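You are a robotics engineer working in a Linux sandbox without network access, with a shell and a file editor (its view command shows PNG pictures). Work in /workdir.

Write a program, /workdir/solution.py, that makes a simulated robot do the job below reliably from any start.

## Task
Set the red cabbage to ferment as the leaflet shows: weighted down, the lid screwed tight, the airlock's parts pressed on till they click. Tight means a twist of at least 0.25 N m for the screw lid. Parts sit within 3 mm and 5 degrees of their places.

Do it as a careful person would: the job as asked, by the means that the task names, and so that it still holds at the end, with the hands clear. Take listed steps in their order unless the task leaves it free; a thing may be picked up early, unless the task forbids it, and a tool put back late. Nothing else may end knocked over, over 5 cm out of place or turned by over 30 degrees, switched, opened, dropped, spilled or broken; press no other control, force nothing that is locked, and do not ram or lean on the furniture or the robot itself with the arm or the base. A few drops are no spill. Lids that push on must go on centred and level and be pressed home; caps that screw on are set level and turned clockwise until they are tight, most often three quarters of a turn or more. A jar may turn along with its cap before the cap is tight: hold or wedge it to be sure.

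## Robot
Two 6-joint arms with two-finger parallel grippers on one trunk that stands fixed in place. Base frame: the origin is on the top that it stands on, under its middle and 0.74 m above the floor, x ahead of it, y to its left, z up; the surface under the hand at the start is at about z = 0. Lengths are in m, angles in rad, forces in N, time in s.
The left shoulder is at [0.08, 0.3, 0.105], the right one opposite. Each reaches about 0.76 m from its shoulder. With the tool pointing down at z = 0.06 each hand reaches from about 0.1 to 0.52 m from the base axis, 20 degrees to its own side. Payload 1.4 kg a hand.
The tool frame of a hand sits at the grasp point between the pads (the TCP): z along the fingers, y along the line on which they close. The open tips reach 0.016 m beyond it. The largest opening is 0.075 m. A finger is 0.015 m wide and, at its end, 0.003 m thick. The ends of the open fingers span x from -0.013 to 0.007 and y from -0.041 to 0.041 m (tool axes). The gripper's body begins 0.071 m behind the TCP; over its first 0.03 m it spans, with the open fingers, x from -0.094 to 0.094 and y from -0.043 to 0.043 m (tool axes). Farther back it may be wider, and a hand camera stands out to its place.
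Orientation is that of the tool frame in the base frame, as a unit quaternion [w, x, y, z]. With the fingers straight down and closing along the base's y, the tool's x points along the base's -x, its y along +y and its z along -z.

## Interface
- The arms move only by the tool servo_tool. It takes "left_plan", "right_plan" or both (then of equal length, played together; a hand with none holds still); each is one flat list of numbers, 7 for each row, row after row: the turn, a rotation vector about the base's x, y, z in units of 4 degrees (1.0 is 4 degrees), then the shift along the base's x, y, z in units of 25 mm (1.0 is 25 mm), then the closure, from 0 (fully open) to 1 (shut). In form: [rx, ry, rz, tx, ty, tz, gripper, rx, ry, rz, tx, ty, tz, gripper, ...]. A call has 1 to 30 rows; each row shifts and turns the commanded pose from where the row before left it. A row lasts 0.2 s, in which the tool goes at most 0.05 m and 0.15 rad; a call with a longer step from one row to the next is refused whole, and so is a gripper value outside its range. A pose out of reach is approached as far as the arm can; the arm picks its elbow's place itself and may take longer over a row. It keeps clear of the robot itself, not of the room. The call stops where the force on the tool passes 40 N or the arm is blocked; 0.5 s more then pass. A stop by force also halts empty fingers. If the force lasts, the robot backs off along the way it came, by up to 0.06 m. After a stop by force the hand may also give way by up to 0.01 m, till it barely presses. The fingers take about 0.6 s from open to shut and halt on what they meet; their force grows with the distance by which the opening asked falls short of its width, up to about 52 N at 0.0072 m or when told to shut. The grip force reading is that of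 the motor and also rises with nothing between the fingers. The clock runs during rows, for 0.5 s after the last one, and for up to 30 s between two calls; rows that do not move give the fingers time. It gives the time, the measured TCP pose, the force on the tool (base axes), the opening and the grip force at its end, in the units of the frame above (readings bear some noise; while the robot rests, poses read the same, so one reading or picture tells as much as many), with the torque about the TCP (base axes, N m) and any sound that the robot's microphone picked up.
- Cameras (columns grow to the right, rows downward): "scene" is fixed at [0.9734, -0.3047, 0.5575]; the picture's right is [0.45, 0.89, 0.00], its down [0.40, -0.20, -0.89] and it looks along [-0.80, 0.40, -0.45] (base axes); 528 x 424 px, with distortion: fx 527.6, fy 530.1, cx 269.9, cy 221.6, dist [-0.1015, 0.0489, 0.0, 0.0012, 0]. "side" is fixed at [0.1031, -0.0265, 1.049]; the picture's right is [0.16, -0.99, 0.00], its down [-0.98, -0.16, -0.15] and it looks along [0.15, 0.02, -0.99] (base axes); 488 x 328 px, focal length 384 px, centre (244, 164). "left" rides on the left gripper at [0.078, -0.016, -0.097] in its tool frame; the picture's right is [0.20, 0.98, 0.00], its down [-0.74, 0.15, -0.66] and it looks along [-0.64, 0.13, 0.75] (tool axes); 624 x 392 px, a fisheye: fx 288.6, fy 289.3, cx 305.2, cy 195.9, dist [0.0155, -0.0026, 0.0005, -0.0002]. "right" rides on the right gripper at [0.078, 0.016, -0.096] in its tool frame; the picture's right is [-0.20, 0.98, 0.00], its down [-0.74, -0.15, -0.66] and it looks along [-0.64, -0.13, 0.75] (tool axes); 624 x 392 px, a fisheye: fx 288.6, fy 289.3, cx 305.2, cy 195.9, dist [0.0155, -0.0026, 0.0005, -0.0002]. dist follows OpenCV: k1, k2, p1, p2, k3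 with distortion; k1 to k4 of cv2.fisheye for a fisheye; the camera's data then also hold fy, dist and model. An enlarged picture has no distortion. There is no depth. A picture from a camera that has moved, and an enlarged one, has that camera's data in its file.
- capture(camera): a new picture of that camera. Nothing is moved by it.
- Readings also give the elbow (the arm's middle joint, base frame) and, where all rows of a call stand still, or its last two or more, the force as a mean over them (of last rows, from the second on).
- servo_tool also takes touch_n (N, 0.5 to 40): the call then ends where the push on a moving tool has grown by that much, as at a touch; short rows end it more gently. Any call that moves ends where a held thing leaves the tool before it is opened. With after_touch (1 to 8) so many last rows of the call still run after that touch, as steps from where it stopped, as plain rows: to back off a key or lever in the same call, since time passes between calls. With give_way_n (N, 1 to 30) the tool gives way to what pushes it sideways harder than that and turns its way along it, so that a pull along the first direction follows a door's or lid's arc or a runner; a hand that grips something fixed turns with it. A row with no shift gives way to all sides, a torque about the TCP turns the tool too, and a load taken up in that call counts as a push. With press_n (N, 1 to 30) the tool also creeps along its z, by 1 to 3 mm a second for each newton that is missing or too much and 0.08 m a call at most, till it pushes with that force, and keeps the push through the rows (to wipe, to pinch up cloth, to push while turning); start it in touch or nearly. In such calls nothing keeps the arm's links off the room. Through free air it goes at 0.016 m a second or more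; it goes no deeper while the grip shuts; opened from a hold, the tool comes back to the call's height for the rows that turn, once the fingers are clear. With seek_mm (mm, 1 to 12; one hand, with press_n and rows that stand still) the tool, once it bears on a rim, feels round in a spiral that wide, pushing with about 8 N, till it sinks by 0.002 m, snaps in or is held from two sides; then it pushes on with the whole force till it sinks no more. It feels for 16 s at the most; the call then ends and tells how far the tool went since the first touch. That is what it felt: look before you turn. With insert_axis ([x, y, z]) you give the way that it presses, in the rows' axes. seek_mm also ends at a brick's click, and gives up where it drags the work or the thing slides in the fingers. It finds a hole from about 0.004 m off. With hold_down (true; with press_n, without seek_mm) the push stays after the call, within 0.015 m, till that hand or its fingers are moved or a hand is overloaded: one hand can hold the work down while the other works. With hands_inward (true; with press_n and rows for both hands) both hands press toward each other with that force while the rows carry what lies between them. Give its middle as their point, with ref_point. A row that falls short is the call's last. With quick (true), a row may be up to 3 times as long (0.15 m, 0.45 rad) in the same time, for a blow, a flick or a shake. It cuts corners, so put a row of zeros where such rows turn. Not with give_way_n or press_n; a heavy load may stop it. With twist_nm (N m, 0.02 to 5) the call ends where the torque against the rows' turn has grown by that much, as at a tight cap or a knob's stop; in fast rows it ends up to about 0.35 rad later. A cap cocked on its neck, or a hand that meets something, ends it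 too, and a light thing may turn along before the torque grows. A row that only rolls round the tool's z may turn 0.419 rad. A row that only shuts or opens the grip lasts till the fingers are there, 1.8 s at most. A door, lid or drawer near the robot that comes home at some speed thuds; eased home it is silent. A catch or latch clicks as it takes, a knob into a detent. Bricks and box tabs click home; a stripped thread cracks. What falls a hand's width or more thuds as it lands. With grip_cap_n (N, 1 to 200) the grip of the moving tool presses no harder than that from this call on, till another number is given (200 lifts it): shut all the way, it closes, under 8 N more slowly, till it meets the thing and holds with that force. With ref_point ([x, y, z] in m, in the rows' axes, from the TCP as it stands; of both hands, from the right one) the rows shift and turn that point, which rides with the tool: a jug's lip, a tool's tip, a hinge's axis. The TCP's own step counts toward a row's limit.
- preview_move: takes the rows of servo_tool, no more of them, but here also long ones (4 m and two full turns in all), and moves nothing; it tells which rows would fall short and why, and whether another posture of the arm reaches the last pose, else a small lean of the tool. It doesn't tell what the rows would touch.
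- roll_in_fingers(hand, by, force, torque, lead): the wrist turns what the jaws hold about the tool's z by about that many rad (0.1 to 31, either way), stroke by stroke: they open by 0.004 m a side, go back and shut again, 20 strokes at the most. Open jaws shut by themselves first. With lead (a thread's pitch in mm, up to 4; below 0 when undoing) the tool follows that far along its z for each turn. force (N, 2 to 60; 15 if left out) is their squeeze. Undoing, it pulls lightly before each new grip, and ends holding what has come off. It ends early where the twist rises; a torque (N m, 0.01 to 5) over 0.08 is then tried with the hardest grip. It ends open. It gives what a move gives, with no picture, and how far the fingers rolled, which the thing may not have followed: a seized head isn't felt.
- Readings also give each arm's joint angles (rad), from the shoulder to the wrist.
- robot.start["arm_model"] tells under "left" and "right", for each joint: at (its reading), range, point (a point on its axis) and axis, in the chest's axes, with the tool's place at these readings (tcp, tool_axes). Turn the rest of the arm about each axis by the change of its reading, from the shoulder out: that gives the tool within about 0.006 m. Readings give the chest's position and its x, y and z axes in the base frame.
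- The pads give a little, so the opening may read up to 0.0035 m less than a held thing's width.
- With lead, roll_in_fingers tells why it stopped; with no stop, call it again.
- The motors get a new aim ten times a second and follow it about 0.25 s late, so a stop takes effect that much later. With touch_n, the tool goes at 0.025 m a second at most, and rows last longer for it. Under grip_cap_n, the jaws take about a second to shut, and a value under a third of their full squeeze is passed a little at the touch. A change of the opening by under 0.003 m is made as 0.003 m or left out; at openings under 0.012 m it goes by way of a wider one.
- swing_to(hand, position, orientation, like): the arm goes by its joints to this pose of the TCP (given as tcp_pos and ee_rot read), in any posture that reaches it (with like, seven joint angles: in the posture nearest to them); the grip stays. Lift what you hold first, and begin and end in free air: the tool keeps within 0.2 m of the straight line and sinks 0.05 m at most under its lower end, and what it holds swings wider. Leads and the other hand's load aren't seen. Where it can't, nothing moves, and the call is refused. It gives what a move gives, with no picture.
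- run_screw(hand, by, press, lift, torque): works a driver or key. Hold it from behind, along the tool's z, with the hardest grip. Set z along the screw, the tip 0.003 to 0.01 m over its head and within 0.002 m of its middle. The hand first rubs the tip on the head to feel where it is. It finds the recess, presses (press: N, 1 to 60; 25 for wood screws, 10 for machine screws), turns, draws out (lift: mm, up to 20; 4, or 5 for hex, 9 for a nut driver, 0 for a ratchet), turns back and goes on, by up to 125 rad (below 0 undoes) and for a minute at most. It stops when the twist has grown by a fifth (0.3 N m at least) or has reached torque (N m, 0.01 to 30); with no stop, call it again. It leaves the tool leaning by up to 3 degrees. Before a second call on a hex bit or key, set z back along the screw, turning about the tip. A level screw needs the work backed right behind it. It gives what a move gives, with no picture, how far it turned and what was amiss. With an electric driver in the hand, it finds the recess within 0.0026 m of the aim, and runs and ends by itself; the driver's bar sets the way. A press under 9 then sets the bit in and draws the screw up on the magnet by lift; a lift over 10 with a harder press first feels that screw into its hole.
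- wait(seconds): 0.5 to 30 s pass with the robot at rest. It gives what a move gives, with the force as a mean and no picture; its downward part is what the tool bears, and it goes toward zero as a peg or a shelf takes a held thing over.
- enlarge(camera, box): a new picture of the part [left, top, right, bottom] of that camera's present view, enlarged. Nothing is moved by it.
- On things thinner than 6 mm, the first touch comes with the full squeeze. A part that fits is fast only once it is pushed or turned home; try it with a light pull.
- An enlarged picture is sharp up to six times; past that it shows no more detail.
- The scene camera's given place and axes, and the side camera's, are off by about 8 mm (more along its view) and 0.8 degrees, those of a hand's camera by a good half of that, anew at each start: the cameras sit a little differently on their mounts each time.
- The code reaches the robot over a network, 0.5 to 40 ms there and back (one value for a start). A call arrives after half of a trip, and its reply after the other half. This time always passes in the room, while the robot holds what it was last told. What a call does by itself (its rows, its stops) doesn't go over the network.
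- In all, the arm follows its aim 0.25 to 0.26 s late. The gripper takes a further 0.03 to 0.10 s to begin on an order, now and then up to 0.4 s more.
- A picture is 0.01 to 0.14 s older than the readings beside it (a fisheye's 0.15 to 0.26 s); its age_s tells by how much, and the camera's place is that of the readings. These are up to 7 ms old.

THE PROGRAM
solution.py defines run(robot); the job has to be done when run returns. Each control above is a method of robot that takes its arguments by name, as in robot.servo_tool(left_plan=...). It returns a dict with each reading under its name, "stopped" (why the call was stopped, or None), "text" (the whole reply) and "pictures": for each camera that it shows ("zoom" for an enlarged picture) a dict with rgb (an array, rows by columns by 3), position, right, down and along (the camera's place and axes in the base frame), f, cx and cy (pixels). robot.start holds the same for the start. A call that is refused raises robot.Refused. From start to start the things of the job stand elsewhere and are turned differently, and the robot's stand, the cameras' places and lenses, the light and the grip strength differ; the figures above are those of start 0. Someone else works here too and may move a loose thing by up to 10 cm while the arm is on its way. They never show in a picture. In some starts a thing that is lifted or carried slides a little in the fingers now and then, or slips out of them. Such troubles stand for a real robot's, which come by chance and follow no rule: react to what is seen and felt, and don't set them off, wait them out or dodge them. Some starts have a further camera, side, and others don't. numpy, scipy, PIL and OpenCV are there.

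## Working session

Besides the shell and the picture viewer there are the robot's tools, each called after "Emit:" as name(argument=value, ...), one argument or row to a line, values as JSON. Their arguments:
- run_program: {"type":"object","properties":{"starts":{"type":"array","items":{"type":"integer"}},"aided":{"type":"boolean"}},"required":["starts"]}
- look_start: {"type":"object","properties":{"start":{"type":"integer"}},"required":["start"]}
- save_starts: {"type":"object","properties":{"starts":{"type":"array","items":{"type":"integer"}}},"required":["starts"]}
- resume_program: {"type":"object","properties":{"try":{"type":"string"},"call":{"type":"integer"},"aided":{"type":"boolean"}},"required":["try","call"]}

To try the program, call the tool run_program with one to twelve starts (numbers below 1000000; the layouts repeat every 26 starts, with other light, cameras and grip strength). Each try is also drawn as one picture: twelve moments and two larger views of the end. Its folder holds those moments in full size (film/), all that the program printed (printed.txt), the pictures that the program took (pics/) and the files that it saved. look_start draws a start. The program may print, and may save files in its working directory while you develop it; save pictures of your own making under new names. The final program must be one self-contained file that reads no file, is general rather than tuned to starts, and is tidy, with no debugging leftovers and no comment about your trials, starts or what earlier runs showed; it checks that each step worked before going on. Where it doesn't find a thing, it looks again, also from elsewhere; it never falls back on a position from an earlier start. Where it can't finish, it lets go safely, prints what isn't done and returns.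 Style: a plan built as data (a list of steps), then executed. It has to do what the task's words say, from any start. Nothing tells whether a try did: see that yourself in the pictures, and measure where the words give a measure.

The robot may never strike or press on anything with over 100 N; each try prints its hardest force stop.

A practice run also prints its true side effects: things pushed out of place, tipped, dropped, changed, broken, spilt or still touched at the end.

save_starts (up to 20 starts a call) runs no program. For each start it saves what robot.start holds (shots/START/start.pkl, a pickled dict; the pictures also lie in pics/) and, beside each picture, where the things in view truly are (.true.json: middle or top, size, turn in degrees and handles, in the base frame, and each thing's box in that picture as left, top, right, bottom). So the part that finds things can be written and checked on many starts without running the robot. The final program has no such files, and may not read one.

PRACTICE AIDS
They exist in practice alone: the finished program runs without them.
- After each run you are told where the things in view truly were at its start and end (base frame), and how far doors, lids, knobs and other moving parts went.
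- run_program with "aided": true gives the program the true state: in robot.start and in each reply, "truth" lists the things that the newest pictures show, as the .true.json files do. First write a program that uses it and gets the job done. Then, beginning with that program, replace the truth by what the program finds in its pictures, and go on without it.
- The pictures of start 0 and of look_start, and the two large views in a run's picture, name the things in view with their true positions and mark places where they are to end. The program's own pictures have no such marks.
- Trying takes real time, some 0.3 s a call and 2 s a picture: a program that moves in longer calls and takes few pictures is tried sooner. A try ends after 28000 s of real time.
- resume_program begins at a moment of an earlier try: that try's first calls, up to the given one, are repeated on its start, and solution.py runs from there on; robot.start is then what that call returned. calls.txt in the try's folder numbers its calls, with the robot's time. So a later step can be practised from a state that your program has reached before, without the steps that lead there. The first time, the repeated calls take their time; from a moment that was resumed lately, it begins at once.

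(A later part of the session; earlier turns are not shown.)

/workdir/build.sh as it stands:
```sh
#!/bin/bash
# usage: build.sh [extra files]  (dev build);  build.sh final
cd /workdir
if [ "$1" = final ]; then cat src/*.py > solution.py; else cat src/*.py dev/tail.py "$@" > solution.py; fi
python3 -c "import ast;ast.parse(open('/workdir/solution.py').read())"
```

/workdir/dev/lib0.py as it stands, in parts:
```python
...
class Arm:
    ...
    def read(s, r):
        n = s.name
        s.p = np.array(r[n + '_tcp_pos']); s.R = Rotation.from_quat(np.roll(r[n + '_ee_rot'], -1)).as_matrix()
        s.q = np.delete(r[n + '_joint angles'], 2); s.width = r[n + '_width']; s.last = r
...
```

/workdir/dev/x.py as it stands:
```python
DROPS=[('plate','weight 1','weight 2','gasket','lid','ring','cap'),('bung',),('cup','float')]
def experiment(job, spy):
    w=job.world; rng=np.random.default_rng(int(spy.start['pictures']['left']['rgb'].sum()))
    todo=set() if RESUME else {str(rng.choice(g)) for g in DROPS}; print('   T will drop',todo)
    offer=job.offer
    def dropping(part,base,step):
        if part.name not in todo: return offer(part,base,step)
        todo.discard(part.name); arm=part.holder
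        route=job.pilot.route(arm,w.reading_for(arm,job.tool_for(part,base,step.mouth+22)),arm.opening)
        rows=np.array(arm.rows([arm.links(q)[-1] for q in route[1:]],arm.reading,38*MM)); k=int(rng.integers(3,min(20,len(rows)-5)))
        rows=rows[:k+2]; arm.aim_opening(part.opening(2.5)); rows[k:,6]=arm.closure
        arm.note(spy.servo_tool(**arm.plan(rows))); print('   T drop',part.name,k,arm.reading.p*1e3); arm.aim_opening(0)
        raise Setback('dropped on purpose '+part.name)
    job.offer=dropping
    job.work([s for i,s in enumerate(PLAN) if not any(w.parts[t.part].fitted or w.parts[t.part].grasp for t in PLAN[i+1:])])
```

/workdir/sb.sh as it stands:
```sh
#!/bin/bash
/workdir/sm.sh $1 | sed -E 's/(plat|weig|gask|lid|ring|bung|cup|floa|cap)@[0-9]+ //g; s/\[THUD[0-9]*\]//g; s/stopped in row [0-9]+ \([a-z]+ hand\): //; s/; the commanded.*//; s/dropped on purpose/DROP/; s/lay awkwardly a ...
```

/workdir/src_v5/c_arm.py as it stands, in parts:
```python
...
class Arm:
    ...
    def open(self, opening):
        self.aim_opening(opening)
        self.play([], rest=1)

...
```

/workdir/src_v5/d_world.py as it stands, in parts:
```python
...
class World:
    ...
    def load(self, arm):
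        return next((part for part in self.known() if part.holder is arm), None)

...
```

View /workdir/pics/m.png

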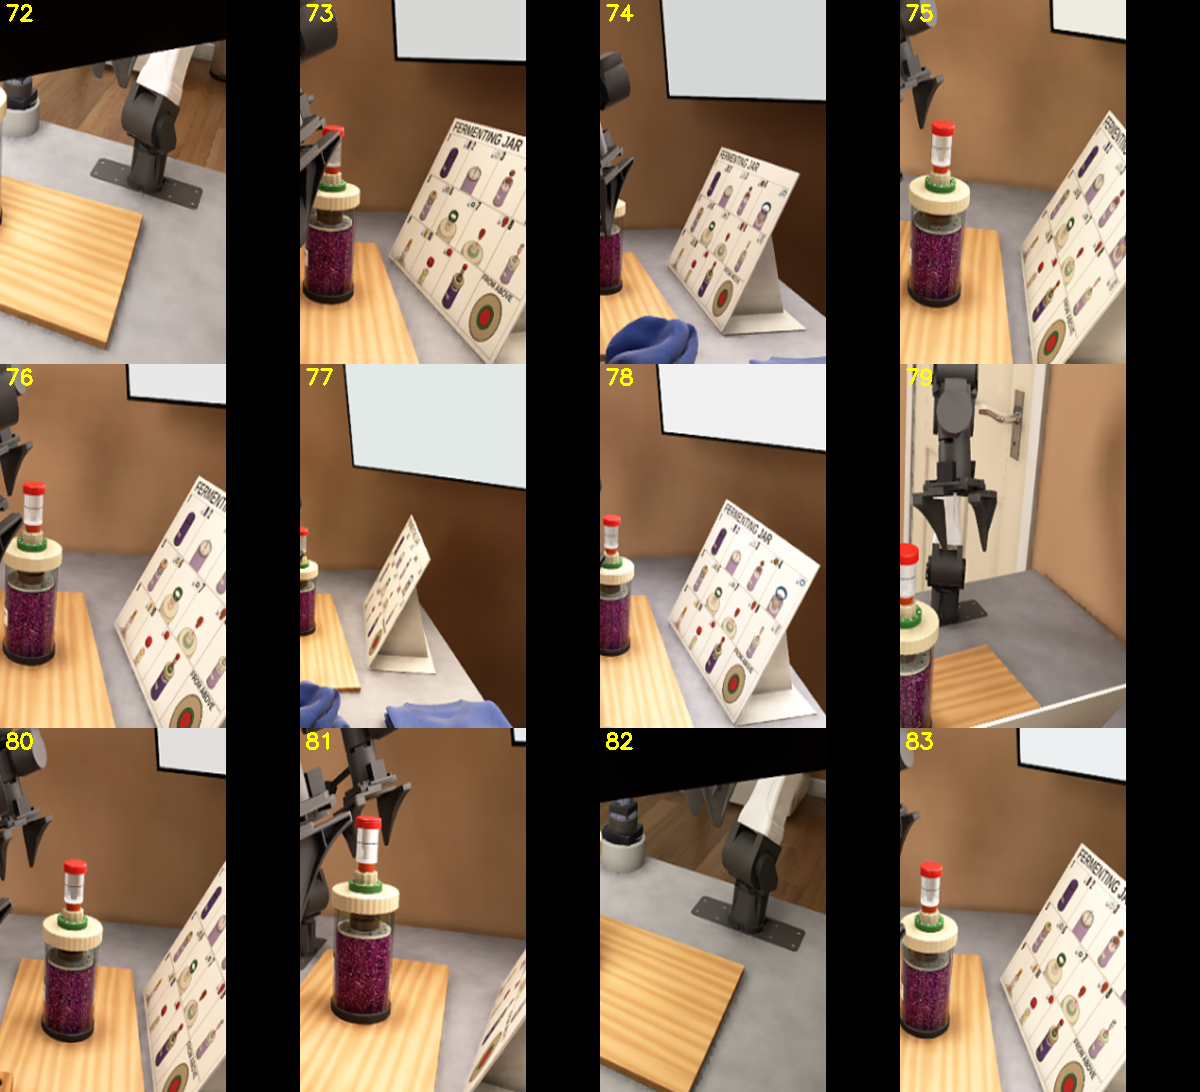

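```bash
cd /workdir && for d in runs/028_*; do echo "--- $d"; grep "twist_nm" $d/printed.txt | sed -E 's/ d\[[^]]*\]//; s/-> \[[^]]*\]//; s/\{.twist_nm.: 0.4\}//; s/; the commanded.*//' | cut -c1-230 | tail -3; grep -c twist_nm $d/printed.txt; done | head -60
```

```text
--- runs/028_start62
  #239 t277/677 r n12 r[ -6.1  -2.6 -73.1]  w36.7/40 F[-1.5 -1.7  9.8] T[-0.44, 0.02, 0.11]   
  #253 t292/725 r n12 r[ -6.4  -2.9 -73. ]  w36.9/40 F[ 0.2  2.1 16.5] T[-0.45, -0.1, 0.09]   
  #263 t304/766 r n12 r[ -6.7  -3.  -72.8]  w37.0/39 F[-2.1 -0.2  1.7] T[-0.03, -0.12, -0.49]  stopped in row 8 (right hand): the torque grew by the amount asked
8
--- runs/028_start63
  #262 t291/738 r n12 r[ -5.3  -8.2 -72.3]  w36.6/41 F[-2.7 -3.4 13.9] T[-0.38, -0.07, 0.13]   
  #274 t306/785 r n12 r[ -5.4  -8.8 -71.9]  w36.9/42 F[-2.4 -2.9 12.4] T[0.0, 0.15, 0.08]   
  #285 t319/831 r n12 r[ -5.6  -9.  -71.8]  w36.6/41 F[0.1 4.2 5.4] T[-0.16, -0.15, -0.52]  stopped in row 9 (right hand): the torque grew by the amount asked
8
--- runs/028_start64
  #239 t269/682 r n12 r[ -2.4  -1.3 -73.1]  w37.0/40 F[-0.9 -2.9 13.3] T[-0.33, 0.24, 0.16]   
  #249 t282/725 r n12 r[ -2.6  -1.6 -73. ]  w36.2/41 F[-2.9 -0.5 15.1] T[-0.69, -0.3, 0.11]   
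  #259 t293/765 r n12 r[ -3.   -1.9 -72.9]  w37.0/40 F[-1.5  2.1  6.1] T[0.03, -0.31, -0.56]  stopped in row 9 (right hand): the torque grew by the amount asked
8
--- runs/028_start65
  #240 t280/688 r n12 r[ -5.9  -2.  -72.3]  w36.7/42 F[-0.6 -1.1  9.8] T[-0.26, 0.13, 0.12]   
  #251 t294/729 r n12 r[ -6.   -2.4 -72.2]  w36.7/43 F[-0.4 -2.4  7.1] T[-0.35, -0.1, 0.1]   
  #263 t307/770 r n12 r[ -6.5  -2.9 -71.9]  w36.4/41 F[0.8 4.4 6.2] T[-0.17, -0.05, -0.66]  stopped in row 9 (right hand): the torque grew by the amount asked
8
--- runs/028_start66
  #233 t274/669 r n12 r[ -4.7  -3.  -73.1]  w36.3/43 F[-2.4 -1.3 13.9] T[-0.51, -0.08, 0.1]   ['head pan, tilt: [0.211, 0.88]']
  #245 t289/715 r n12 r[ -4.9  -3.4 -72.9]  w36.9/43 F[-0.2 -2.7 12. ] T[-0.21, 0.16, 0.08]   ['head pan, tilt: [0.211, 0.88]']
  #256 t302/758 r n12 r[ -5.   -3.7 -72.8]  w36.3/43 F[-1.2  3.6  4.6] T[-0.26, -0.19, -0.55]  stopped in row 9 (right hand): the torque grew by the amount asked
8
--- runs/028_start67
  #233 t266/689 r n12 r[ -5.3  -3.  -73. ]  w37.1/39 F[-1.2 -2.5 12.5] T[-0.35, 0.08, 0.1]   
  #243 t279/734 r n12 r[ -5.5  -3.4 -72.9]  w36.2/44 F[-2.  -2.6 16.4] T[-0.31, -0.03, 0.1]   
  #255 t292/774 r n12 r[ -5.7  -3.5 -72.8]  w37.1/43 F[-1.6 -2.4  0.2] T[0.37, -0.21, -0.27]  stopped in row 9 (right hand): the torque grew by the amount asked
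8
--- runs/028_start68
  #238 t275/648 r n12 r[ -2.4  -2.6 -73.2]  w36.4/45 F[-2.2 -0.8 14.5] T[-0.75, -0.01, 0.09]   
  #250 t289/691 r n12 r[ -2.6  -3.2 -73. ]  w36.9/45 F[-1.2 -3.6  9.9] T[-0.14, 0.24, 0.1]   
  #261 t301/728 r n12 r[ -2.9  -3.7 -72.8]  w36.5/45 F[-3.9 -2.6  3.2] T[0.08, -0.29, -0.42]  stopped in row 8 (right hand): the torque grew by the amount asked
8
--- runs/028_start69
  #240 t288/686 r n12 r[ -2.8  -3.3 -73.1]  w36.7/40 F[ 0.4 -3.8 10. ] T[0.07, 0.31, 0.08]   
  #250 t302/730 r n12 r[ -3.   -3.6 -73. ]  w36.5/40 F[-1.6 -4.1 12.7] T[-0.26, -0.01, 0.12]   
  #261 t315/771 r n12 r[ -3.4  -3.7 -72.9]  w37.0/40 F[-1.6 -3.   1.4] T[0.41, -0.16, -0.26]  stopped in row 8 (right hand): the torque grew by the amount asked
8
--- runs/028_start70
  #260 t305/745 r n12 r[ -0.6  -2.7 -72.4]  w37.0/42 F[-2.8 -4.3 14.6] T[-0.09, 0.3, 0.14]   
  #271 t319/790 r n12 r[ -1.1  -3.  -72.3]  w36.5/40 F[-1.2 -1.4 17.1] T[-0.43, 0.14, 0.15]   
  #281 t331/832 r n12 r[ -1.4  -3.3 -72.1]  w36.5/39 F[-4.2 -2.3  0.8] T[-0.18, -0.21, -0.58]  stopped in row 8 (right hand): the torque grew by the amount asked
8
--- runs/028_start71
  #241 t272/674 r n12 r[ -3.7  -5.8 -72.4]  w36.7/42 F[-1.7 -2.3 12.4] T[-0.46, -0.22, 0.17]   
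  #252 t286/720 r n12 r[ -3.9  -6.4 -72.1]  w36.7/41 F[-1.  -2.  10.6] T[-0.02, 0.0, 0.12]   
  #264 t300/761 r n12 r[ -4.3  -6.7 -71.9]  w36.3/40 F[0.3 4.3 7.7] T[-0.11, -0.11, -0.59]  stopped in row 9 (right hand): the torque grew by the amount asked
8
```

```bash
cd /workdir && ls runs/003* runs/004* | head -40; ls start0/pics; cat dev/truth.py; cat dev/common.py
```

```text
runs/003_start1:
calls.txt
film
film.png
leaf0.png
leaf1.png
leaf10.png
leaf11.png
leaf12.png
leaf2.png
leaf3.png
leaf4.png
leaf5.png
leaf6.png
leaf7.png
leaf8.png
leaf9.png
part_airlock_block11.png
part_airlock_cap10.png
part_airlock_cup9.png
part_airlock_float6.png
part_month_ring5.png
part_press_plate1.png
part_red_cabbage_jar0.png
part_rubber_bung8.png
part_screw_lid7.png
part_silicone_gasket4.png
part_stoneware_weight2.png
part_stoneware_weight3.png
pics
printed.txt
solution.py

runs/003_start5:
calls.txt
film
film.png
part_airlock_block11.png
part_airlock_cap10.png
part_airlock_cup9.png
000_left.json
000_left.png
000_right.json
000_right.png
000_scene.json
000_scene.png
000_side.json
000_side.png
import sys,pickle,numpy as np
np.set_printoptions(precision=1,suppress=True,linewidth=200)
run,a,b=sys.argv[1],int(sys.argv[2]),int(sys.argv[3]); names=sys.argv[4:]
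for n,name,k,r in pickle.load(open(f'/workdir/runs/{run}/calls.pkl','rb')):
    if a<=n<=b and name=='servo_tool':
        h='left' if 'left_plan' in k else 'right'
        s=' '.join(f"{nm}{[round(c*1e3) for c in t['centre']]}t{t['tilt']}" for nm in names for t in r.get('truth') or [] if nm in t['name'])
        print(n,h[0],np.array(r[h+'_tcp_pos'])*1e3,'F',r[h+'_wrist_force'],'w%.1f'%(r[h+'_width']*1e3),s,[l for l in r['text'].split('\n') if 'heard' in l] or '',(r['stopped'] or '')[:60])
import sys,pickle,time,glob,os; sys.path[:0]=['/workdir','/workdir/dev']
exec(''.join(open(f).read() for f in sorted(glob.glob('/workdir/src/*.py'))+['/workdir/dev/tail.py']))
class Rb:
    Refused=KeyError
    def preview_move(s,**k): return dict(text="")
def load(run):
    rb=Rb(); rb.start=pickle.load(open(f'/workdir/runs/{run}/first.pkl','rb')); return rb,Job(rb)
def at_pic(run,n,rb,J):
    snap,hand,arms,pic,truth=pickle.load(open(f'/workdir/runs/{run}/pic_%03d.pkl'%n,'rb')); restore(J,snap)
    for a in J.world.arms:
        p,R,a.joints,a.opening=arms[a.name]; a.reading=Pose(p,R)
    return [a for a in J.world.arms if a.name==hand][0],View(pic),pic,truth
def plot(series,w=380,h=380,lim=None):
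    im=np.full((h,w,3),255,np.uint8); cv2.line(im,(w//2,0),(w//2,h),(200,)*3); cv2.line(im,(0,h//2),(w,h//2),(200,)*3); cv2.line(im,(0,h),(w,0),(200,)*3)
    for (x,y),c in series:
        for a,b in zip(x,y): cv2.circle(im,(int(w/2+a/lim*w/2),int(h/2-b/lim*h/2)),2,c,-1)
    return im
def at_state(run,n):
    rb,J=load(run); restore(J,open(f'/workdir/runs/{run}/state_%03d.pkl'%n,'rb').read())
    rep=[r for k,name,_,r in pickle.load(open(f'/workdir/runs/{run}/calls.pkl','rb')) if k<=n and name=='servo_tool']
    for a in J.world.arms:
        if rep: a.note(rep[-1])
    return J
def explain(J,arm,postures,opening,ends=None):
    cols=J.pilot.columns(); G=J.pilot.gaps(arm,postures,opening); n=len(cols)+1
    for i in np.argsort(G.min(0))[:5]:
        nm='self' if i==0 else f"{['fingers','hand','forearm','load'][(i-1)//n]} vs "+('partner' if (i-1)%n==n-1 else str(cols[(i-1)%n]*1e3))
        print('   ',nm,(G[:,i]*1e3).round().astype(int)[[0,G[:,i].argmin(),-1]],'at',G[:,i].argmin(),'/',len(G))
def routes(J,arm,tool,opening):
    goal=J.world.reading_for(arm,tool); ends=[arm.within_limits(arm.solve(p)[0]) for p in (arm.reading,goal)]
    print('from',arm.reading.p*1e3,'to',goal.p*1e3,'rooms',[round(arm.solve(p)[1],2) for p in (arm.reading,goal)])
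    for h in (0,.12,.3):
        rise,fall=(arm.ascent(j,min(max(arm.reading.p[2],goal.p[2])+h,.38)) for j in ends)
        route=rise[:-1]+list(np.linspace(rise[-1],fall[-1],20))+fall[-2::-1]; print(' h',h,len(rise),len(fall)); explain(J,arm,route,opening)
```

```bash
cd /workdir && python3 - <<'E'
import cv2,numpy as np
ims=[cv2.imread(f'runs/003_start1/leaf{i}.png') for i in range(13)]
print([i.shape for i in ims])
t=[cv2.resize(i,(420,int(420*i.shape[0]/i.shape[1])),interpolation=cv2.INTER_AREA) for i in ims[1:]]
H=max(i.shape[0] for i in t); t=[cv2.copyMakeBorder(i,0,H-i.shape[0],0,0,0) for i in t]
cv2.imwrite('pics/m.png',np.vstack([np.hstack(t[i:i+4]) for i in (0,4,8)]))
E
```

```text
[(425, 528, 3), (425, 528, 3), (425, 528, 3), (425, 528, 3), (425, 528, 3), (425, 528, 3), (425, 528, 3), (425, 528, 3), (425, 528, 3), (425, 528, 3), (425, 528, 3), (425, 528, 3), (425, 528, 3)]
```

View /workdir/pics/m.png

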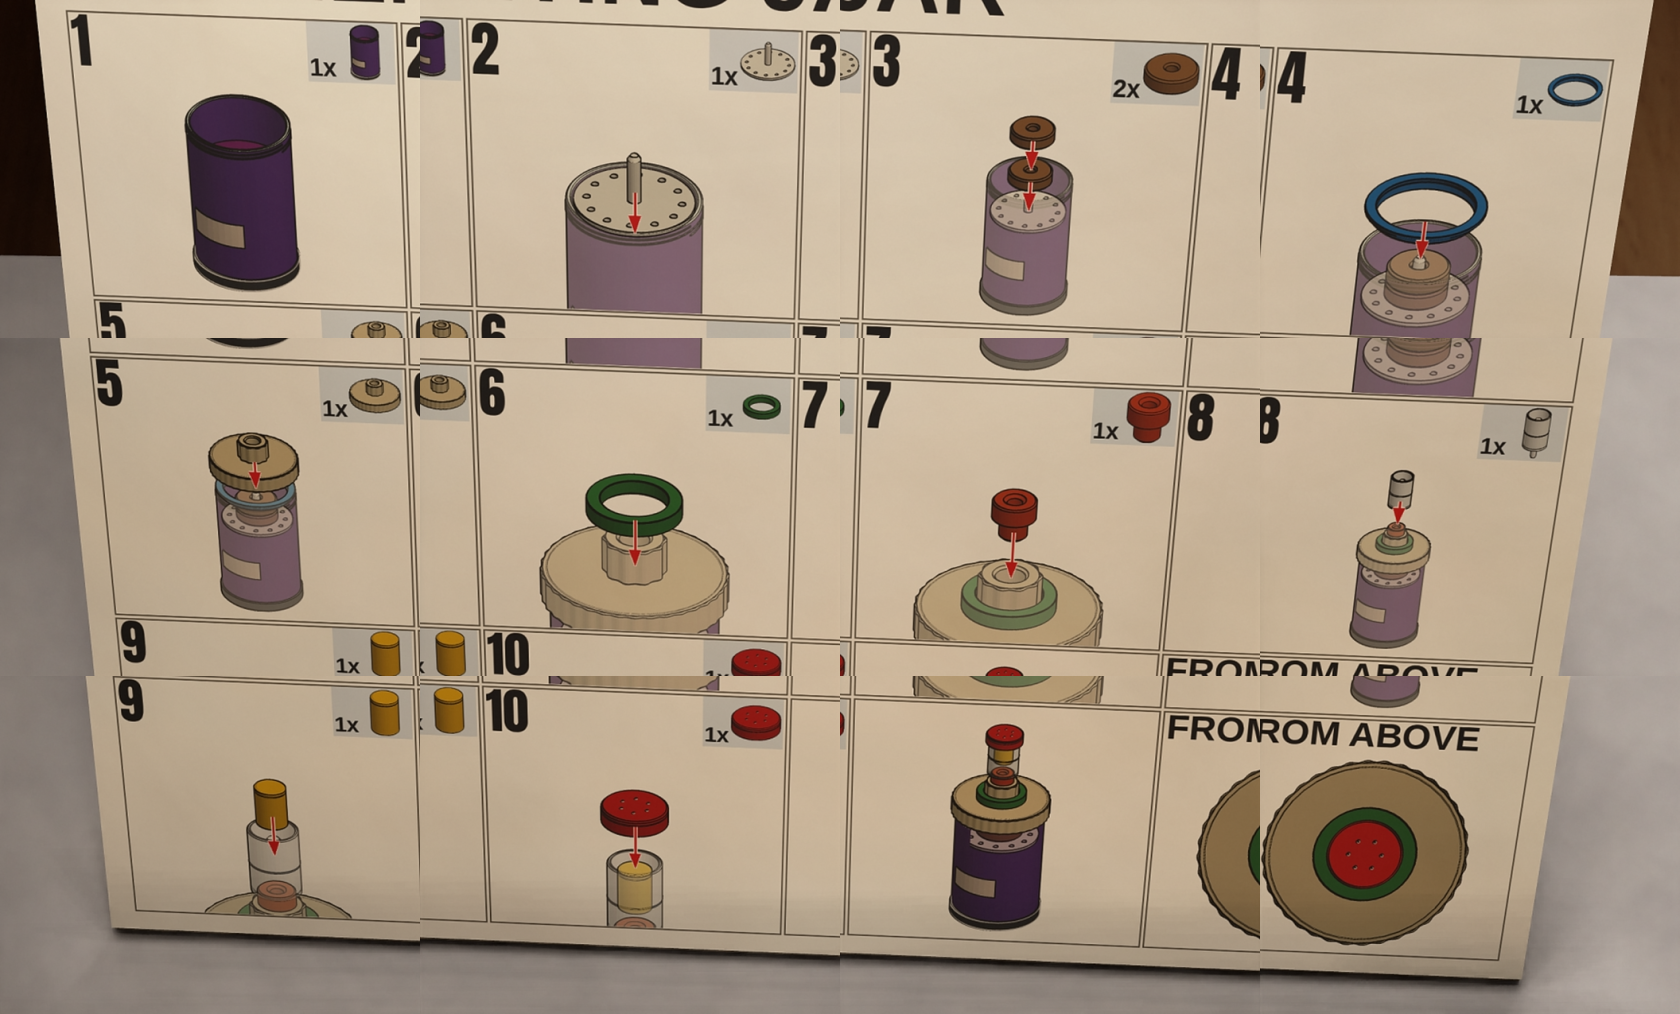

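```bash
cd /workdir && cat > dev/margin.py <<'E'
import sys,pickle,glob,numpy as np
np.set_printoptions(precision=1,suppress=True,linewidth=200)
N=['red cabbage jar','press plate','stoneware weight','silicone gasket','screw lid','month ring','rubber bung','airlock cup','airlock float','airlock cap']
BASE={'press plate':0,'stoneware weight':1,'silicone gasket':0,'screw lid':0,'month ring':4,'rubber bung':4,'airlock cup':6,'airlock float':7,'airlock cap':7}
S={}
for pre in sys.argv[1:]:
  for d in sorted(glob.glob(f'/workdir/runs/{pre}*')):
    if 'Done.' not in open(d+'/printed.txt').read(): continue
    calls=pickle.load(open(d+'/calls.pkl','rb')); last={}
    for n,name,k,r in calls[-14:]:
        seen={}
        for t in r.get('truth') or []: seen.setdefault(t['name'],[]).append(t)
        last.update(seen)
    for n in N[1:]:
        for t in last.get(n,[]):
            if N[0] not in last or N[BASE[n]] not in last: continue
            c=np.array(t['centre'])*1e3; j=np.array(last[N[0]][0]['centre'])*1e3; b=np.array(last[N[BASE[n]]][0]['centre'])*1e3
            S.setdefault(n+(' hi' if 'weight' in n and c[2]>143 else ''),[]).append((np.hypot(*(c-j)[:2]),np.hypot(*(c-b)[:2]),c[2],(c-b)[2],t['tilt']))
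for n,v in S.items():
    v=np.array(v,float); print(f"{n:22s} n={len(v)} off-jar med {np.median(v[:,0]):.1f} max {v[:,0].max():.1f} | off-base med {np.median(v[:,1]):.1f} max {v[:,1].max():.1f} | z {v[:,2].min():.1f}..{v[:,2].max():.1f} rel {v[:,3].min():.1f}..{v[:,3].max():.1f} | tilt max {v[:,4].max()}", np.sort(v[:,0])[-4:], np.sort(v[:,4])[-4:])
E
python3 dev/margin.py 025 026 027 028; python3 - <<'E'
import json,glob
f=glob.glob('/workdir/shots/0/pics/*.true.json')[0]; d=json.load(open(f)); 
d=d if isinstance(d,list) else d.get('things',d)
print(str(d)[:1500])
E
```

```text
press plate            n=18 off-jar med 1.4 max 2.2 | off-base med 1.4 max 2.2 | z 146.0..146.0 rel 54.0..54.0 | tilt max 0.0 [2.  2.2 2.2 2.2] [0. 0. 0. 0.]
stoneware weight hi    n=18 off-jar med 1.4 max 2.8 | off-base med 1.0 max 1.4 | z 151.0..151.0 rel 5.0..5.0 | tilt max 0.0 [2.2 2.2 2.2 2.8] [0. 0. 0. 0.]
stoneware weight       n=18 off-jar med 1.4 max 3.0 | off-base med 1.0 max 2.2 | z 136.0..136.0 rel -10.0..-10.0 | tilt max 0.0 [2.2 2.8 2.8 3. ] [0. 0. 0. 0.]
silicone gasket        n=18 off-jar med 0.5 max 1.4 | off-base med 0.5 max 1.4 | z 170.0..170.0 rel 78.0..78.0 | tilt max 0.0 [1.4 1.4 1.4 1.4] [0. 0. 0. 0.]
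screw lid              n=18 off-jar med 0.0 max 0.0 | off-base med 0.0 max 0.0 | z 181.0..181.0 rel 89.0..89.0 | tilt max 0.0 [0. 0. 0. 0.] [0. 0. 0. 0.]
month ring             n=18 off-jar med 1.0 max 1.4 | off-base med 1.0 max 1.4 | z 184.0..184.0 rel 3.0..3.0 | tilt max 0.0 [1.  1.  1.4 1.4] [0. 0. 0. 0.]
rubber bung            n=18 off-jar med 0.0 max 1.0 | off-base med 0.0 max 1.0 | z 202.0..202.0 rel 21.0..21.0 | tilt max 1.0 [0. 0. 1. 1.] [0. 0. 1. 1.]
airlock cup            n=18 off-jar med 0.0 max 1.0 | off-base med 0.0 max 1.0 | z 231.0..232.0 rel 29.0..30.0 | tilt max 1.0 [1. 1. 1. 1.] [0. 0. 1. 1.]
airlock float          n=18 off-jar med 1.4 max 2.2 | off-base med 1.4 max 2.2 | z 247.0..248.0 rel 16.0..16.0 | tilt max 1.0 [2.  2.  2.  2.2] [0. 0. 0. 1.]
airlock cap            n=18 off-jar med 0.0 max 1.4 | off-base med 0.0 max 1.4 | z 264.0..266.0 rel 33.0..34.0 | tilt max 1.0 [1.4 1.4 1.4 1.4] [0. 0. 1. 1.]
[{'name': 'red cabbage jar', 'centre': [0.336, 0.066, 0.092], 'size': [0.104, 0.104, 0.16], 'yaw': -90.0, 'tilt': 0, 'foot_top_z': [0.012, 0.172], 'box': [200, 99, 243, 152]}, {'name': 'press plate', 'centre': [0.411, 0.181, 0.034], 'size': [0.089, 0.089, 0.043], 'yaw': -90.0, 'tilt': 0, 'foot_top_z': [0.012, 0.055], 'box': [172, 87, 204, 118]}, {'name': 'stoneware weight', 'centre': [0.428, 0.289, 0.02], 'size': [0.052, 0.052, 0.015], 'yaw': -90.0, 'tilt': 0, 'foot_top_z': [0.012, 0.027], 'box': [142, 82, 161, 100]}, {'name': 'stoneware weight', 'centre': [0.343, 0.289, 0.02], 'size': [0.052, 0.052, 0.015], 'yaw': -90.0, 'tilt': 0, 'foot_top_z': [0.012, 0.027], 'box': [136, 109, 155, 129]}, {'name': 'silicone gasket', 'centre': [0.261, 0.181, 0.017], 'size': [0.099, 0.099, 0.01], 'yaw': -90.0, 'tilt': 0, 'foot_top_z': [0.012, 0.022], 'box': [160, 136, 197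, 172]}, {'name': 'month ring', 'centre': [0.251, 0.291, 0.017], 'size': [0.056, 0.056, 0.01], 'yaw': -90.0, 'tilt': 0, 'foot_top_z': [0.012, 0.022], 'box': [128, 141, 149, 161]}, {'name': 'airlock float', 'centre': [0.311, -0.234, 0.028], 'size': [0.021, 0.021, 0.031], 'yaw': -90.0, 'tilt': 0, 'foot_top_z': [0.012, 0.043], 'box': [326, 154, 336, 163]}, {'name': 'screw lid', 'centre': [0.406, -0.188, 0.034], 'size': [0.111, 0.111, 0.044], 'yaw': -90.0, 'tilt': 0, 'foot_top_z': [0.012, 0.056], 'box': [298, 103, 339, 143]}, {'name': 'rubber bung', 'centre': [0.232, -0.158, 0.039], 'size': [0.026, 0.026, 0.026], 'yaw': -90.0, '
```

```bash
cd /workdir && cp solution.py final_029.py && sed -i "1s/.*/DROPS=[('cup',),('float',),('cap','ring','gasket','plate')]/" dev/x.py && ./build.sh dev/x.py && head -1 dev/x.py && rm -f runs/01[0-9]_*/pic_*.pkl && df -h . | tail -1
```

```text
DROPS=[('cup',),('float',),('cap','ring','gasket','plate')]
/dev/vda        252G   19G   63G  23% /
```

Emit:
run_program(
  starts=[84,85,86,87,88,89,90,91,92,93],
  aided=true,
)

```text
start 84: the program ran to its end; ended at 697 s after 507 calls; force stops 0; side effects: none; picture: runs/030_start84/film.png
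truly, at the start (base frame, m): red cabbage jar middle [0.334, 0.078, 0.092], turned -89.0 degrees; press plate middle [0.407, 0.194, 0.034], turned -89.0 degrees; stoneware weight middle [0.422, 0.302, 0.02], turned -89.0 degrees; stoneware weight middle [0.337, 0.301, 0.02], turned -89.0 degrees; silicone gasket middle [0.257, 0.192, 0.017], turned -89.0 degrees; month ring middle [0.245, 0.301, 0.017], turned -89.0 degrees; airlock float middle [0.313, -0.223, 0.028], turned -89.0 degrees; screw lid middle [0.407, -0.175, 0.034], turned -89.0 degrees; rubber bung middle [0.233, -0.148, 0.039], turned -89.0 degrees; airlock cup middle [0.234, -0.205, 0.056], turned -89.0 degrees; airlock cap middle [0.307, -0.142, 0.018], turned -89.0 degrees; blue t-shirt middle [0.299, -0.478, 0.044], its own corners (two of the hem, then the upper outer ends) [[0.308, -0.572, 0.003], [0.281, -0.468, 0.002], [0.428, -0.559, 0.012], [0.24, -0.547, 0.001]], the middle of its top edge [0.332, -0.368, 0.005], 12% lying open; airlock block middle [0.233, -0.178, 0.026], turned -89.0 degrees; beech work board middle [0.334, 0.046, 0.006], turned -89.0 degrees; folded blue t-shirt middle [0.617, -0.461, 0.009], turned -1.0 degrees; folded blue t-shirt middle [0.622, -0.478, 0.029], turned 1.0 degrees
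truly, at the end (base frame, m): red cabbage jar middle [0.323, 0.058, 0.092], turned -119.0 degrees; press plate middle [0.325, 0.057, 0.146], turned -155.0 degrees; stoneware weight middle [0.324, 0.057, 0.151], turned -164.0 degrees; stoneware weight middle [0.324, 0.057, 0.136], turned -164.0 degrees; silicone gasket middle [0.323, 0.058, 0.17], turned -118.0 degrees; month ring middle [0.324, 0.058, 0.184], turned 172.0 degrees; airlock float middle [0.313, -0.222, 0.028], turned -89.0 degrees; screw lid middle [0.323, 0.058, 0.181], turned 108.0 degrees; rubber bung middle [0.409, -0.172, 0.025], turned -7.0 degrees; airlock cup middle [0.234, -0.203, 0.056], turned -90.0 degrees; airlock cap middle [0.307, -0.141, 0.018], turned -89.0 degrees; airlock block middle [0.234, -0.176, 0.026], turned -90.0 degrees; blue t-shirt middle [0.299, -0.478, 0.044], its own corners (two of the hem, then the upper outer ends) [[0.308, -0.572, 0.003], [0.281, -0.468, 0.002], [0.428, -0.559, 0.012], [0.24, -0.547, 0.001]], the middle of its top edge [0.332, -0.368, 0.005], 12% lying open; beech work board middle [0.334, 0.046, 0.006], turned -89.0 degrees
                                                                                                                                                                                                                                                                                                                                                                                                                                                                                                                                                                                                                                                                                                                                                                                                                                                                                                                                                                                                                                                                                                                                                                                                                                                                                  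                                                                                                                                                                                                                                                                                                                                                                                                                                                                                                                                                                                                                                                                                                                                                                                                                                                                                                                                                                                                                                                                                                                                                                                                                                                                                                                .

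start 85: the program ran to its end; ended at 678 s after 511 calls; force stops 0; side effects: none; picture: runs/030_start85/film.png
truly, at the start (base frame, m): red cabbage jar middle [0.308, 0.053, 0.092], turned -88.0 degrees; press plate middle [0.378, 0.171, 0.034], turned -88.0 degrees; stoneware weight middle [0.391, 0.28, 0.02], turned -88.0 degrees; stoneware weight middle [0.306, 0.276, 0.02], turned -88.0 degrees; silicone gasket middle [0.228, 0.165, 0.017], turned -88.0 degrees; month ring middle [0.214, 0.275, 0.017], turned -88.0 degrees; airlock float middle [0.295, -0.247, 0.028], turned -88.0 degrees; screw lid middle [0.388, -0.198, 0.034], turned -88.0 degrees; rubber bung middle [0.213, -0.175, 0.039], turned -88.0 degrees; airlock cup middle [0.215, -0.232, 0.056], turned -88.0 degrees; airlock cap middle [0.287, -0.167, 0.018], turned -88.0 degrees; airlock block middle [0.214, -0.205, 0.026], turned -88.0 degrees; blue t-shirt middle [0.299, -0.528, 0.044], its own corners (two of the hem, then the upper outer ends) [[0.308, -0.622, 0.003], [0.281, -0.518, 0.002], [0.428, -0.609, 0.012], [0.24, -0.597, 0.001]], the middle of its top edge [0.332, -0.418, 0.005], 12% lying open; beech work board middle [0.309, 0.021, 0.006], turned -88.0 degrees; folded blue t-shirt middle [0.617, -0.511, 0.009], turned -1.0 degrees; folded blue t-shirt middle [0.622, -0.528, 0.029], turned 1.0 degrees
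truly, at the end (base frame, m): red cabbage jar middle [0.306, 0.052, 0.092], turned -96.0 degrees; press plate middle [0.307, 0.051, 0.146], turned -114.0 degrees; stoneware weight middle [0.306, 0.051, 0.151], turned -138.0 degrees; stoneware weight middle [0.306, 0.051, 0.136], turned -138.0 degrees; silicone gasket middle [0.306, 0.053, 0.17], turned -107.0 degrees; month ring middle [0.307, 0.053, 0.184], turned 179.0 degrees; airlock float middle [0.306, 0.054, 0.247], turned 28.0 degrees; screw lid middle [0.306, 0.052, 0.181], turned 120.0 degrees; rubber bung middle [0.306, 0.052, 0.202], turned 24.0 degrees; airlock cup middle [0.306, 0.052, 0.231], turned -175.0 degrees; airlock cap middle [0.306, 0.052, 0.264], turned -129.0 degrees; airlock block middle [0.217, -0.2, 0.026], turned -87.0 degrees; blue t-shirt middle [0.299, -0.528, 0.044], its own corners (two of the hem, then the upper outer ends) [[0.308, -0.622, 0.003], [0.281, -0.518, 0.002], [0.428, -0.609, 0.012], [0.24, -0.597, 0.001]], the middle of its top edge [0.332, -0.418, 0.005], 12% lying open; beech work board middle [0.309, 0.021, 0.006], turned -88.0 degrees
                                                                                                                                                                                                                                                                                                                                                                                                                                                                                                                                                                                                                                                                                                                                                                                                                                                                                                                                                                                                                                                                                                                                                                                                                                                                                        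                                                                                                                                                                                                                                                                                                                                                                                                                                                                                                                                                                                                                                                                                                                                                                                                                                                                                                                                                                                                                                                                                                                                                                                                                                                                                                          .

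start 86: the program ran to its end; ended at 2275 s after 669 calls; force stops 1, the hardest at 40 N; side effects: none; picture: runs/030_start86/film.png
truly, at the start (base frame, m): red cabbage jar middle [0.28, 0.054, 0.092], turned -92.0 degrees; press plate middle [0.36, 0.166, 0.034], turned -92.0 degrees; stoneware weight middle [0.381, 0.274, 0.02], turned -92.0 degrees; stoneware weight middle [0.296, 0.277, 0.02], turned -92.0 degrees; silicone gasket middle [0.21, 0.172, 0.017], turned -92.0 degrees; month ring middle [0.204, 0.282, 0.017], turned -92.0 degrees; airlock float middle [0.244, -0.245, 0.028], turned -92.0 degrees; screw lid middle [0.341, -0.202, 0.034], turned -92.0 degrees; rubber bung middle [0.168, -0.166, 0.039], turned -92.0 degrees; airlock cup middle [0.166, -0.223, 0.056], turned -92.0 degrees; airlock cap middle [0.242, -0.164, 0.018], turned -92.0 degrees; airlock block middle [0.167, -0.196, 0.026], turned -92.0 degrees; blue t-shirt middle [0.249, -0.528, 0.044], its own corners (two of the hem, then the upper outer ends) [[0.258, -0.622, 0.003], [0.231, -0.518, 0.002], [0.378, -0.609, 0.012], [0.19, -0.597, 0.001]], the middle of its top edge [0.282, -0.418, 0.005], 12% lying open; cabbage leaflet middle [0.553, 0.032, 0.133], turned -87.0 degrees; folded blue t-shirt middle [0.567, -0.511, 0.009], turned -1.0 degrees; folded blue t-shirt middle [0.572, -0.528, 0.029], turned 1.0 degrees
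truly, at the end (base frame, m): red cabbage jar middle [0.28, 0.054, 0.092], turned -95.0 degrees; press plate middle [0.278, 0.054, 0.146], turned -118.0 degrees; stoneware weight middle [0.279, 0.055, 0.151], turned -143.0 degrees; stoneware weight middle [0.277, 0.054, 0.136], turned -142.0 degrees; silicone gasket middle [0.279, 0.055, 0.17], turned -78.0 degrees; month ring middle [0.279, 0.053, 0.184], turned -88.0 degrees; airlock float middle [0.244, -0.245, 0.028], turned -92.0 degrees; screw lid middle [0.28, 0.054, 0.181], turned 137.0 degrees; rubber bung middle [0.279, 0.054, 0.202], turned -47.0 degrees; airlock cup middle [0.135, -0.357, 0.017], turned -15.0 degrees; airlock cap middle [0.242, -0.163, 0.018], turned -92.0 degrees; airlock block middle [0.169, -0.191, 0.026], turned -92.0 degrees; blue t-shirt middle [0.249, -0.528, 0.044], its own corners (two of the hem, then the upper outer ends) [[0.258, -0.622, 0.003], [0.231, -0.518, 0.002], [0.378, -0.609, 0.012], [0.19, -0.597, 0.001]], the middle of its top edge [0.282, -0.418, 0.005], 12% lying open; beech work board middle [0.279, 0.022, 0.006], turned -92.0 degrees
                                                                                                                                                                                                                                                                                                                                                                                                                                                                                                                                                                                                                                                                                                                                                                                                                                                                                                                                                                                                                                                                                                                                                                                                                                                                                      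                                                                                                                                                                                                                                                                                                                                                                                                                                                                                                                                                                                                                                                                                                                                                                                                                                                                                                                                                                                                                                                                                                                                                                                                                                                                                                            .

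start 87: the program ran to its end; ended at 1389 s after 589 calls; force stops 0; side effects: none; picture: runs/030_start87/film.png
truly, at the start (base frame, m): red cabbage jar middle [0.344, 0.059, 0.092], turned -87.0 degrees; press plate middle [0.413, 0.177, 0.034], turned -87.0 degrees; stoneware weight middle [0.425, 0.286, 0.02], turned -87.0 degrees; stoneware weight middle [0.34, 0.282, 0.02], turned -87.0 degrees; silicone gasket middle [0.263, 0.17, 0.017], turned -87.0 degrees; month ring middle [0.248, 0.28, 0.017], turned -87.0 degrees; airlock float middle [0.332, -0.242, 0.028], turned -87.0 degrees; screw lid middle [0.425, -0.192, 0.034], turned -87.0 degrees; rubber bung middle [0.25, -0.17, 0.039], turned -87.0 degrees; airlock cup middle [0.252, -0.226, 0.056], turned -87.0 degrees; airlock cap middle [0.324, -0.161, 0.018], turned -87.0 degrees; airlock block middle [0.251, -0.199, 0.026], turned -87.0 degrees; blue t-shirt middle [0.299, -0.528, 0.044], its own corners (two of the hem, then the upper outer ends) [[0.308, -0.622, 0.003], [0.281, -0.518, 0.002], [0.428, -0.609, 0.012], [0.24, -0.597, 0.001]], the middle of its top edge [0.332, -0.418, 0.005], 12% lying open; beech work board middle [0.345, 0.027, 0.006], turned -87.0 degrees; folded blue t-shirt middle [0.617, -0.511, 0.009], turned -1.0 degrees; folded blue t-shirt middle [0.622, -0.528, 0.029], turned 1.0 degrees
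truly, at the end (base frame, m): red cabbage jar middle [0.341, 0.058, 0.092], turned -92.0 degrees; press plate middle [0.342, 0.059, 0.146], turned -93.0 degrees; stoneware weight middle [0.343, 0.059, 0.151], turned -132.0 degrees; stoneware weight middle [0.342, 0.058, 0.136], turned -131.0 degrees; silicone gasket middle [0.34, 0.058, 0.17], turned -77.0 degrees; month ring middle [0.341, 0.058, 0.184], turned -151.0 degrees; airlock float middle [0.332, -0.242, 0.028], turned -87.0 degrees; screw lid middle [0.341, 0.058, 0.181], turned -179.0 degrees; rubber bung middle [0.341, 0.058, 0.202], turned 6.0 degrees; airlock cup middle [0.341, 0.058, 0.232], turned 99.0 degrees; airlock cap middle [0.324, -0.161, 0.018], turned -87.0 degrees; airlock block middle [0.254, -0.199, 0.026], turned -86.0 degrees; blue t-shirt middle [0.299, -0.528, 0.044], its own corners (two of the hem, then the upper outer ends) [[0.308, -0.622, 0.003], [0.281, -0.518, 0.002], [0.428, -0.609, 0.012], [0.24, -0.597, 0.001]], the middle of its top edge [0.332, -0.418, 0.005], 12% lying open; beech work board middle [0.345, 0.027, 0.006], turned -87.0 degrees
                                                                                                                                                                                                                                                                                                                                                                                                                                                                                                                                                                                                                                                                                                                                                                                                                                                                                                                                                                                                                                                                                                                                                                                                                                                                                        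                                                                                                                                                                                                                                                                                                                                                                                                                                                                                                                                                                                                                                                                                                                                                                                                                                                                                                                                                                                                                                                                                                                                                                                                                                                                                                          .

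start 88: the program ran to its end; ended at 722 s after 566 calls; force stops 0; side effects: none; picture: runs/030_start88/film.png
truly, at the start (base frame, m): red cabbage jar middle [0.302, 0.061, 0.092], turned -91.0 degrees; press plate middle [0.378, 0.175, 0.034], turned -91.0 degrees; stoneware weight middle [0.397, 0.283, 0.02], turned -91.0 degrees; stoneware weight middle [0.312, 0.284, 0.02], turned -91.0 degrees; silicone gasket middle [0.228, 0.177, 0.017], turned -91.0 degrees; month ring middle [0.22, 0.287, 0.017], turned -91.0 degrees; airlock float middle [0.274, -0.238, 0.028], turned -91.0 degrees; screw lid middle [0.369, -0.194, 0.034], turned -91.0 degrees; rubber bung middle [0.195, -0.162, 0.039], turned -91.0 degrees; airlock cup middle [0.195, -0.219, 0.056], turned -91.0 degrees; airlock cap middle [0.27, -0.157, 0.018], turned -91.0 degrees; blue t-shirt middle [0.299, -0.478, 0.044], its own corners (two of the hem, then the upper outer ends) [[0.308, -0.572, 0.003], [0.281, -0.468, 0.002], [0.428, -0.559, 0.012], [0.24, -0.547, 0.001]], the middle of its top edge [0.332, -0.368, 0.005], 12% lying open; airlock block middle [0.195, -0.192, 0.026], turned -91.0 degrees; folded blue t-shirt middle [0.617, -0.461, 0.009], turned -1.0 degrees; folded blue t-shirt middle [0.622, -0.478, 0.029], turned 1.0 degrees; beech work board middle [0.302, 0.029, 0.006], turned -91.0 degrees
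truly, at the end (base frame, m): red cabbage jar middle [0.301, 0.062, 0.092], turned -94.0 degrees; press plate middle [0.3, 0.061, 0.146], turned -114.0 degrees; stoneware weight middle [0.301, 0.061, 0.151], turned -139.0 degrees; stoneware weight middle [0.3, 0.061, 0.136], turned -138.0 degrees; silicone gasket middle [0.301, 0.062, 0.17], turned -113.0 degrees; month ring middle [0.301, 0.063, 0.184], turned -171.0 degrees; airlock float middle [0.302, 0.063, 0.247], turned -72.0 degrees; screw lid middle [0.301, 0.062, 0.181], turned 135.0 degrees; rubber bung middle [0.301, 0.062, 0.202], turned 39.0 degrees; airlock cup middle [0.301, 0.062, 0.231], turned -108.0 degrees; airlock cap middle [0.301, 0.061, 0.264], turned -18.0 degrees; airlock block middle [0.196, -0.189, 0.026], turned -90.0 degrees; blue t-shirt middle [0.299, -0.478, 0.044], its own corners (two of the hem, then the upper outer ends) [[0.308, -0.572, 0.003], [0.281, -0.468, 0.002], [0.428, -0.559, 0.012], [0.24, -0.547, 0.001]], the middle of its top edge [0.332, -0.368, 0.005], 12% lying open; beech work board middle [0.302, 0.029, 0.006], turned -91.0 degrees; cabbage leaflet middle [0.562, -0.016, 0.133], turned -90.0 degrees
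                                                                                                                                                                                                                                                                                                                                                                                                                                                                                                                                                                                                                                                                                                                                                                                                                                                                                                                                                                                                                                                                                                                                                                                                                                                                                                                                                                                                                                                                                                                                                                                                                                                                                                                                                                                                                                                                                                                                                                                                                                                                                                                                                                                                                                                                                                                                                                                                                                                                                                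                                                                                                  .

start 89: the program ran to its end; ended at 2509 s after 729 calls; force stops 0; side effects: none; picture: runs/030_start89/film.png
truly, at the start (base frame, m): red cabbage jar middle [0.306, 0.081, 0.092], turned -91.0 degrees; press plate middle [0.383, 0.195, 0.034], turned -91.0 degrees; stoneware weight middle [0.401, 0.303, 0.02], turned -91.0 degrees; stoneware weight middle [0.316, 0.304, 0.02], turned -91.0 degrees; silicone gasket middle [0.233, 0.197, 0.017], turned -91.0 degrees; month ring middle [0.224, 0.307, 0.017], turned -91.0 degrees; airlock float middle [0.277, -0.219, 0.028], turned -91.0 degrees; screw lid middle [0.372, -0.174, 0.034], turned -91.0 degrees; rubber bung middle [0.199, -0.141, 0.039], turned -91.0 degrees; airlock cup middle [0.198, -0.198, 0.056], turned -91.0 degrees; airlock cap middle [0.273, -0.138, 0.018], turned -91.0 degrees; blue t-shirt middle [0.299, -0.478, 0.044], its own corners (two of the hem, then the upper outer ends) [[0.308, -0.572, 0.003], [0.281, -0.468, 0.002], [0.428, -0.559, 0.012], [0.24, -0.547, 0.001]], the middle of its top edge [0.332, -0.368, 0.005], 12% lying open; airlock block middle [0.198, -0.171, 0.026], turned -91.0 degrees; cabbage leaflet middle [0.584, 0.097, 0.133], turned -90.0 degrees; beech work board middle [0.306, 0.049, 0.006], turned -91.0 degrees; folded blue t-shirt middle [0.617, -0.461, 0.009], turned -1.0 degrees
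truly, at the end (base frame, m): red cabbage jar middle [0.302, 0.084, 0.092], turned -101.0 degrees; press plate middle [0.304, 0.083, 0.146], turned -102.0 degrees; stoneware weight middle [0.305, 0.084, 0.151], turned -140.0 degrees; stoneware weight middle [0.305, 0.083, 0.136], turned -140.0 degrees; silicone gasket middle [0.302, 0.084, 0.17], turned -91.0 degrees; month ring middle [0.303, 0.084, 0.184], turned -136.0 degrees; airlock float middle [0.277, -0.218, 0.028], turned -91.0 degrees; screw lid middle [0.302, 0.084, 0.181], turned 129.0 degrees; rubber bung middle [0.302, 0.084, 0.202], turned 28.0 degrees; airlock cup middle [0.15, -0.282, 0.017], turned 12.0 degrees; airlock cap middle [0.273, -0.137, 0.018], turned -91.0 degrees; airlock block middle [0.199, -0.165, 0.026], turned -91.0 degrees; blue t-shirt middle [0.299, -0.478, 0.044], its own corners (two of the hem, then the upper outer ends) [[0.308, -0.572, 0.003], [0.281, -0.468, 0.002], [0.428, -0.559, 0.012], [0.24, -0.547, 0.001]], the middle of its top edge [0.332, -0.368, 0.005], 12% lying open; beech work board middle [0.306, 0.049, 0.006], turned -91.0 degrees
                                                                                                                                                                                                                                                                                                                                                                                                                                                                                                                                                                                                                                                                                                                                                                                                                                                                                                                                                                                                                                                                                                                                                                                                                                                                                     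                                                                                                                                                                                                                                                                                                                                                                                                                                                                                                                                                                                                                                                                                                                                                                                                                                                                                                                                                                                                                                                                                                                                                                                                                                                                                                             .

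start 90: the program ran to its end; ended at 717 s after 565 calls; force stops 0; side effects: none; picture: runs/030_start90/film.png
truly, at the start (base frame, m): red cabbage jar middle [0.27, 0.05, 0.092], turned -86.0 degrees; press plate middle [0.337, 0.169, 0.034], turned -86.0 degrees; stoneware weight middle [0.347, 0.278, 0.02], turned -86.0 degrees; stoneware weight middle [0.263, 0.273, 0.02], turned -86.0 degrees; silicone gasket middle [0.188, 0.16, 0.017], turned -86.0 degrees; month ring middle [0.171, 0.269, 0.017], turned -86.0 degrees; airlock float middle [0.264, -0.251, 0.028], turned -86.0 degrees; screw lid middle [0.356, -0.199, 0.034], turned -86.0 degrees; rubber bung middle [0.181, -0.181, 0.039], turned -86.0 degrees; airlock cup middle [0.184, -0.237, 0.056], turned -86.0 degrees; airlock cap middle [0.254, -0.171, 0.018], turned -86.0 degrees; airlock block middle [0.183, -0.211, 0.026], turned -86.0 degrees; blue t-shirt middle [0.249, -0.528, 0.044], its own corners (two of the hem, then the upper outer ends) [[0.258, -0.622, 0.003], [0.231, -0.518, 0.002], [0.378, -0.609, 0.012], [0.19, -0.597, 0.001]], the middle of its top edge [0.282, -0.418, 0.005], 12% lying open; cabbage leaflet middle [0.579, -0.069, 0.133], turned -88.0 degrees; folded blue t-shirt middle [0.567, -0.511, 0.009], turned -1.0 degrees; folded blue t-shirt middle [0.572, -0.528, 0.029], turned 1.0 degrees
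truly, at the end (base frame, m): red cabbage jar middle [0.271, 0.048, 0.092], turned -84.0 degrees; press plate middle [0.269, 0.048, 0.146], turned -112.0 degrees; stoneware weight middle [0.269, 0.047, 0.151], turned -132.0 degrees; stoneware weight middle [0.268, 0.048, 0.136], turned -146.0 degrees; silicone gasket middle [0.271, 0.049, 0.17], turned -129.0 degrees; month ring middle [0.27, 0.048, 0.184], turned -101.0 degrees; airlock float middle [0.271, 0.049, 0.247], turned 77.0 degrees; screw lid middle [0.271, 0.048, 0.181], turned -176.0 degrees; rubber bung middle [0.271, 0.048, 0.202], turned -2.0 degrees; airlock cup middle [0.271, 0.048, 0.231], turned -103.0 degrees; airlock cap middle [0.271, 0.048, 0.264], turned -144.0 degrees; airlock block middle [0.183, -0.208, 0.026], turned -87.0 degrees; blue t-shirt middle [0.249, -0.528, 0.044], its own corners (two of the hem, then the upper outer ends) [[0.258, -0.622, 0.003], [0.231, -0.518, 0.002], [0.378, -0.609, 0.012], [0.19, -0.597, 0.001]], the middle of its top edge [0.282, -0.418, 0.005], 12% lying open; beech work board middle [0.272, 0.018, 0.006], turned -86.0 degrees; cabbage leaflet middle [0.579, -0.069, 0.133], turned -88.0 degrees
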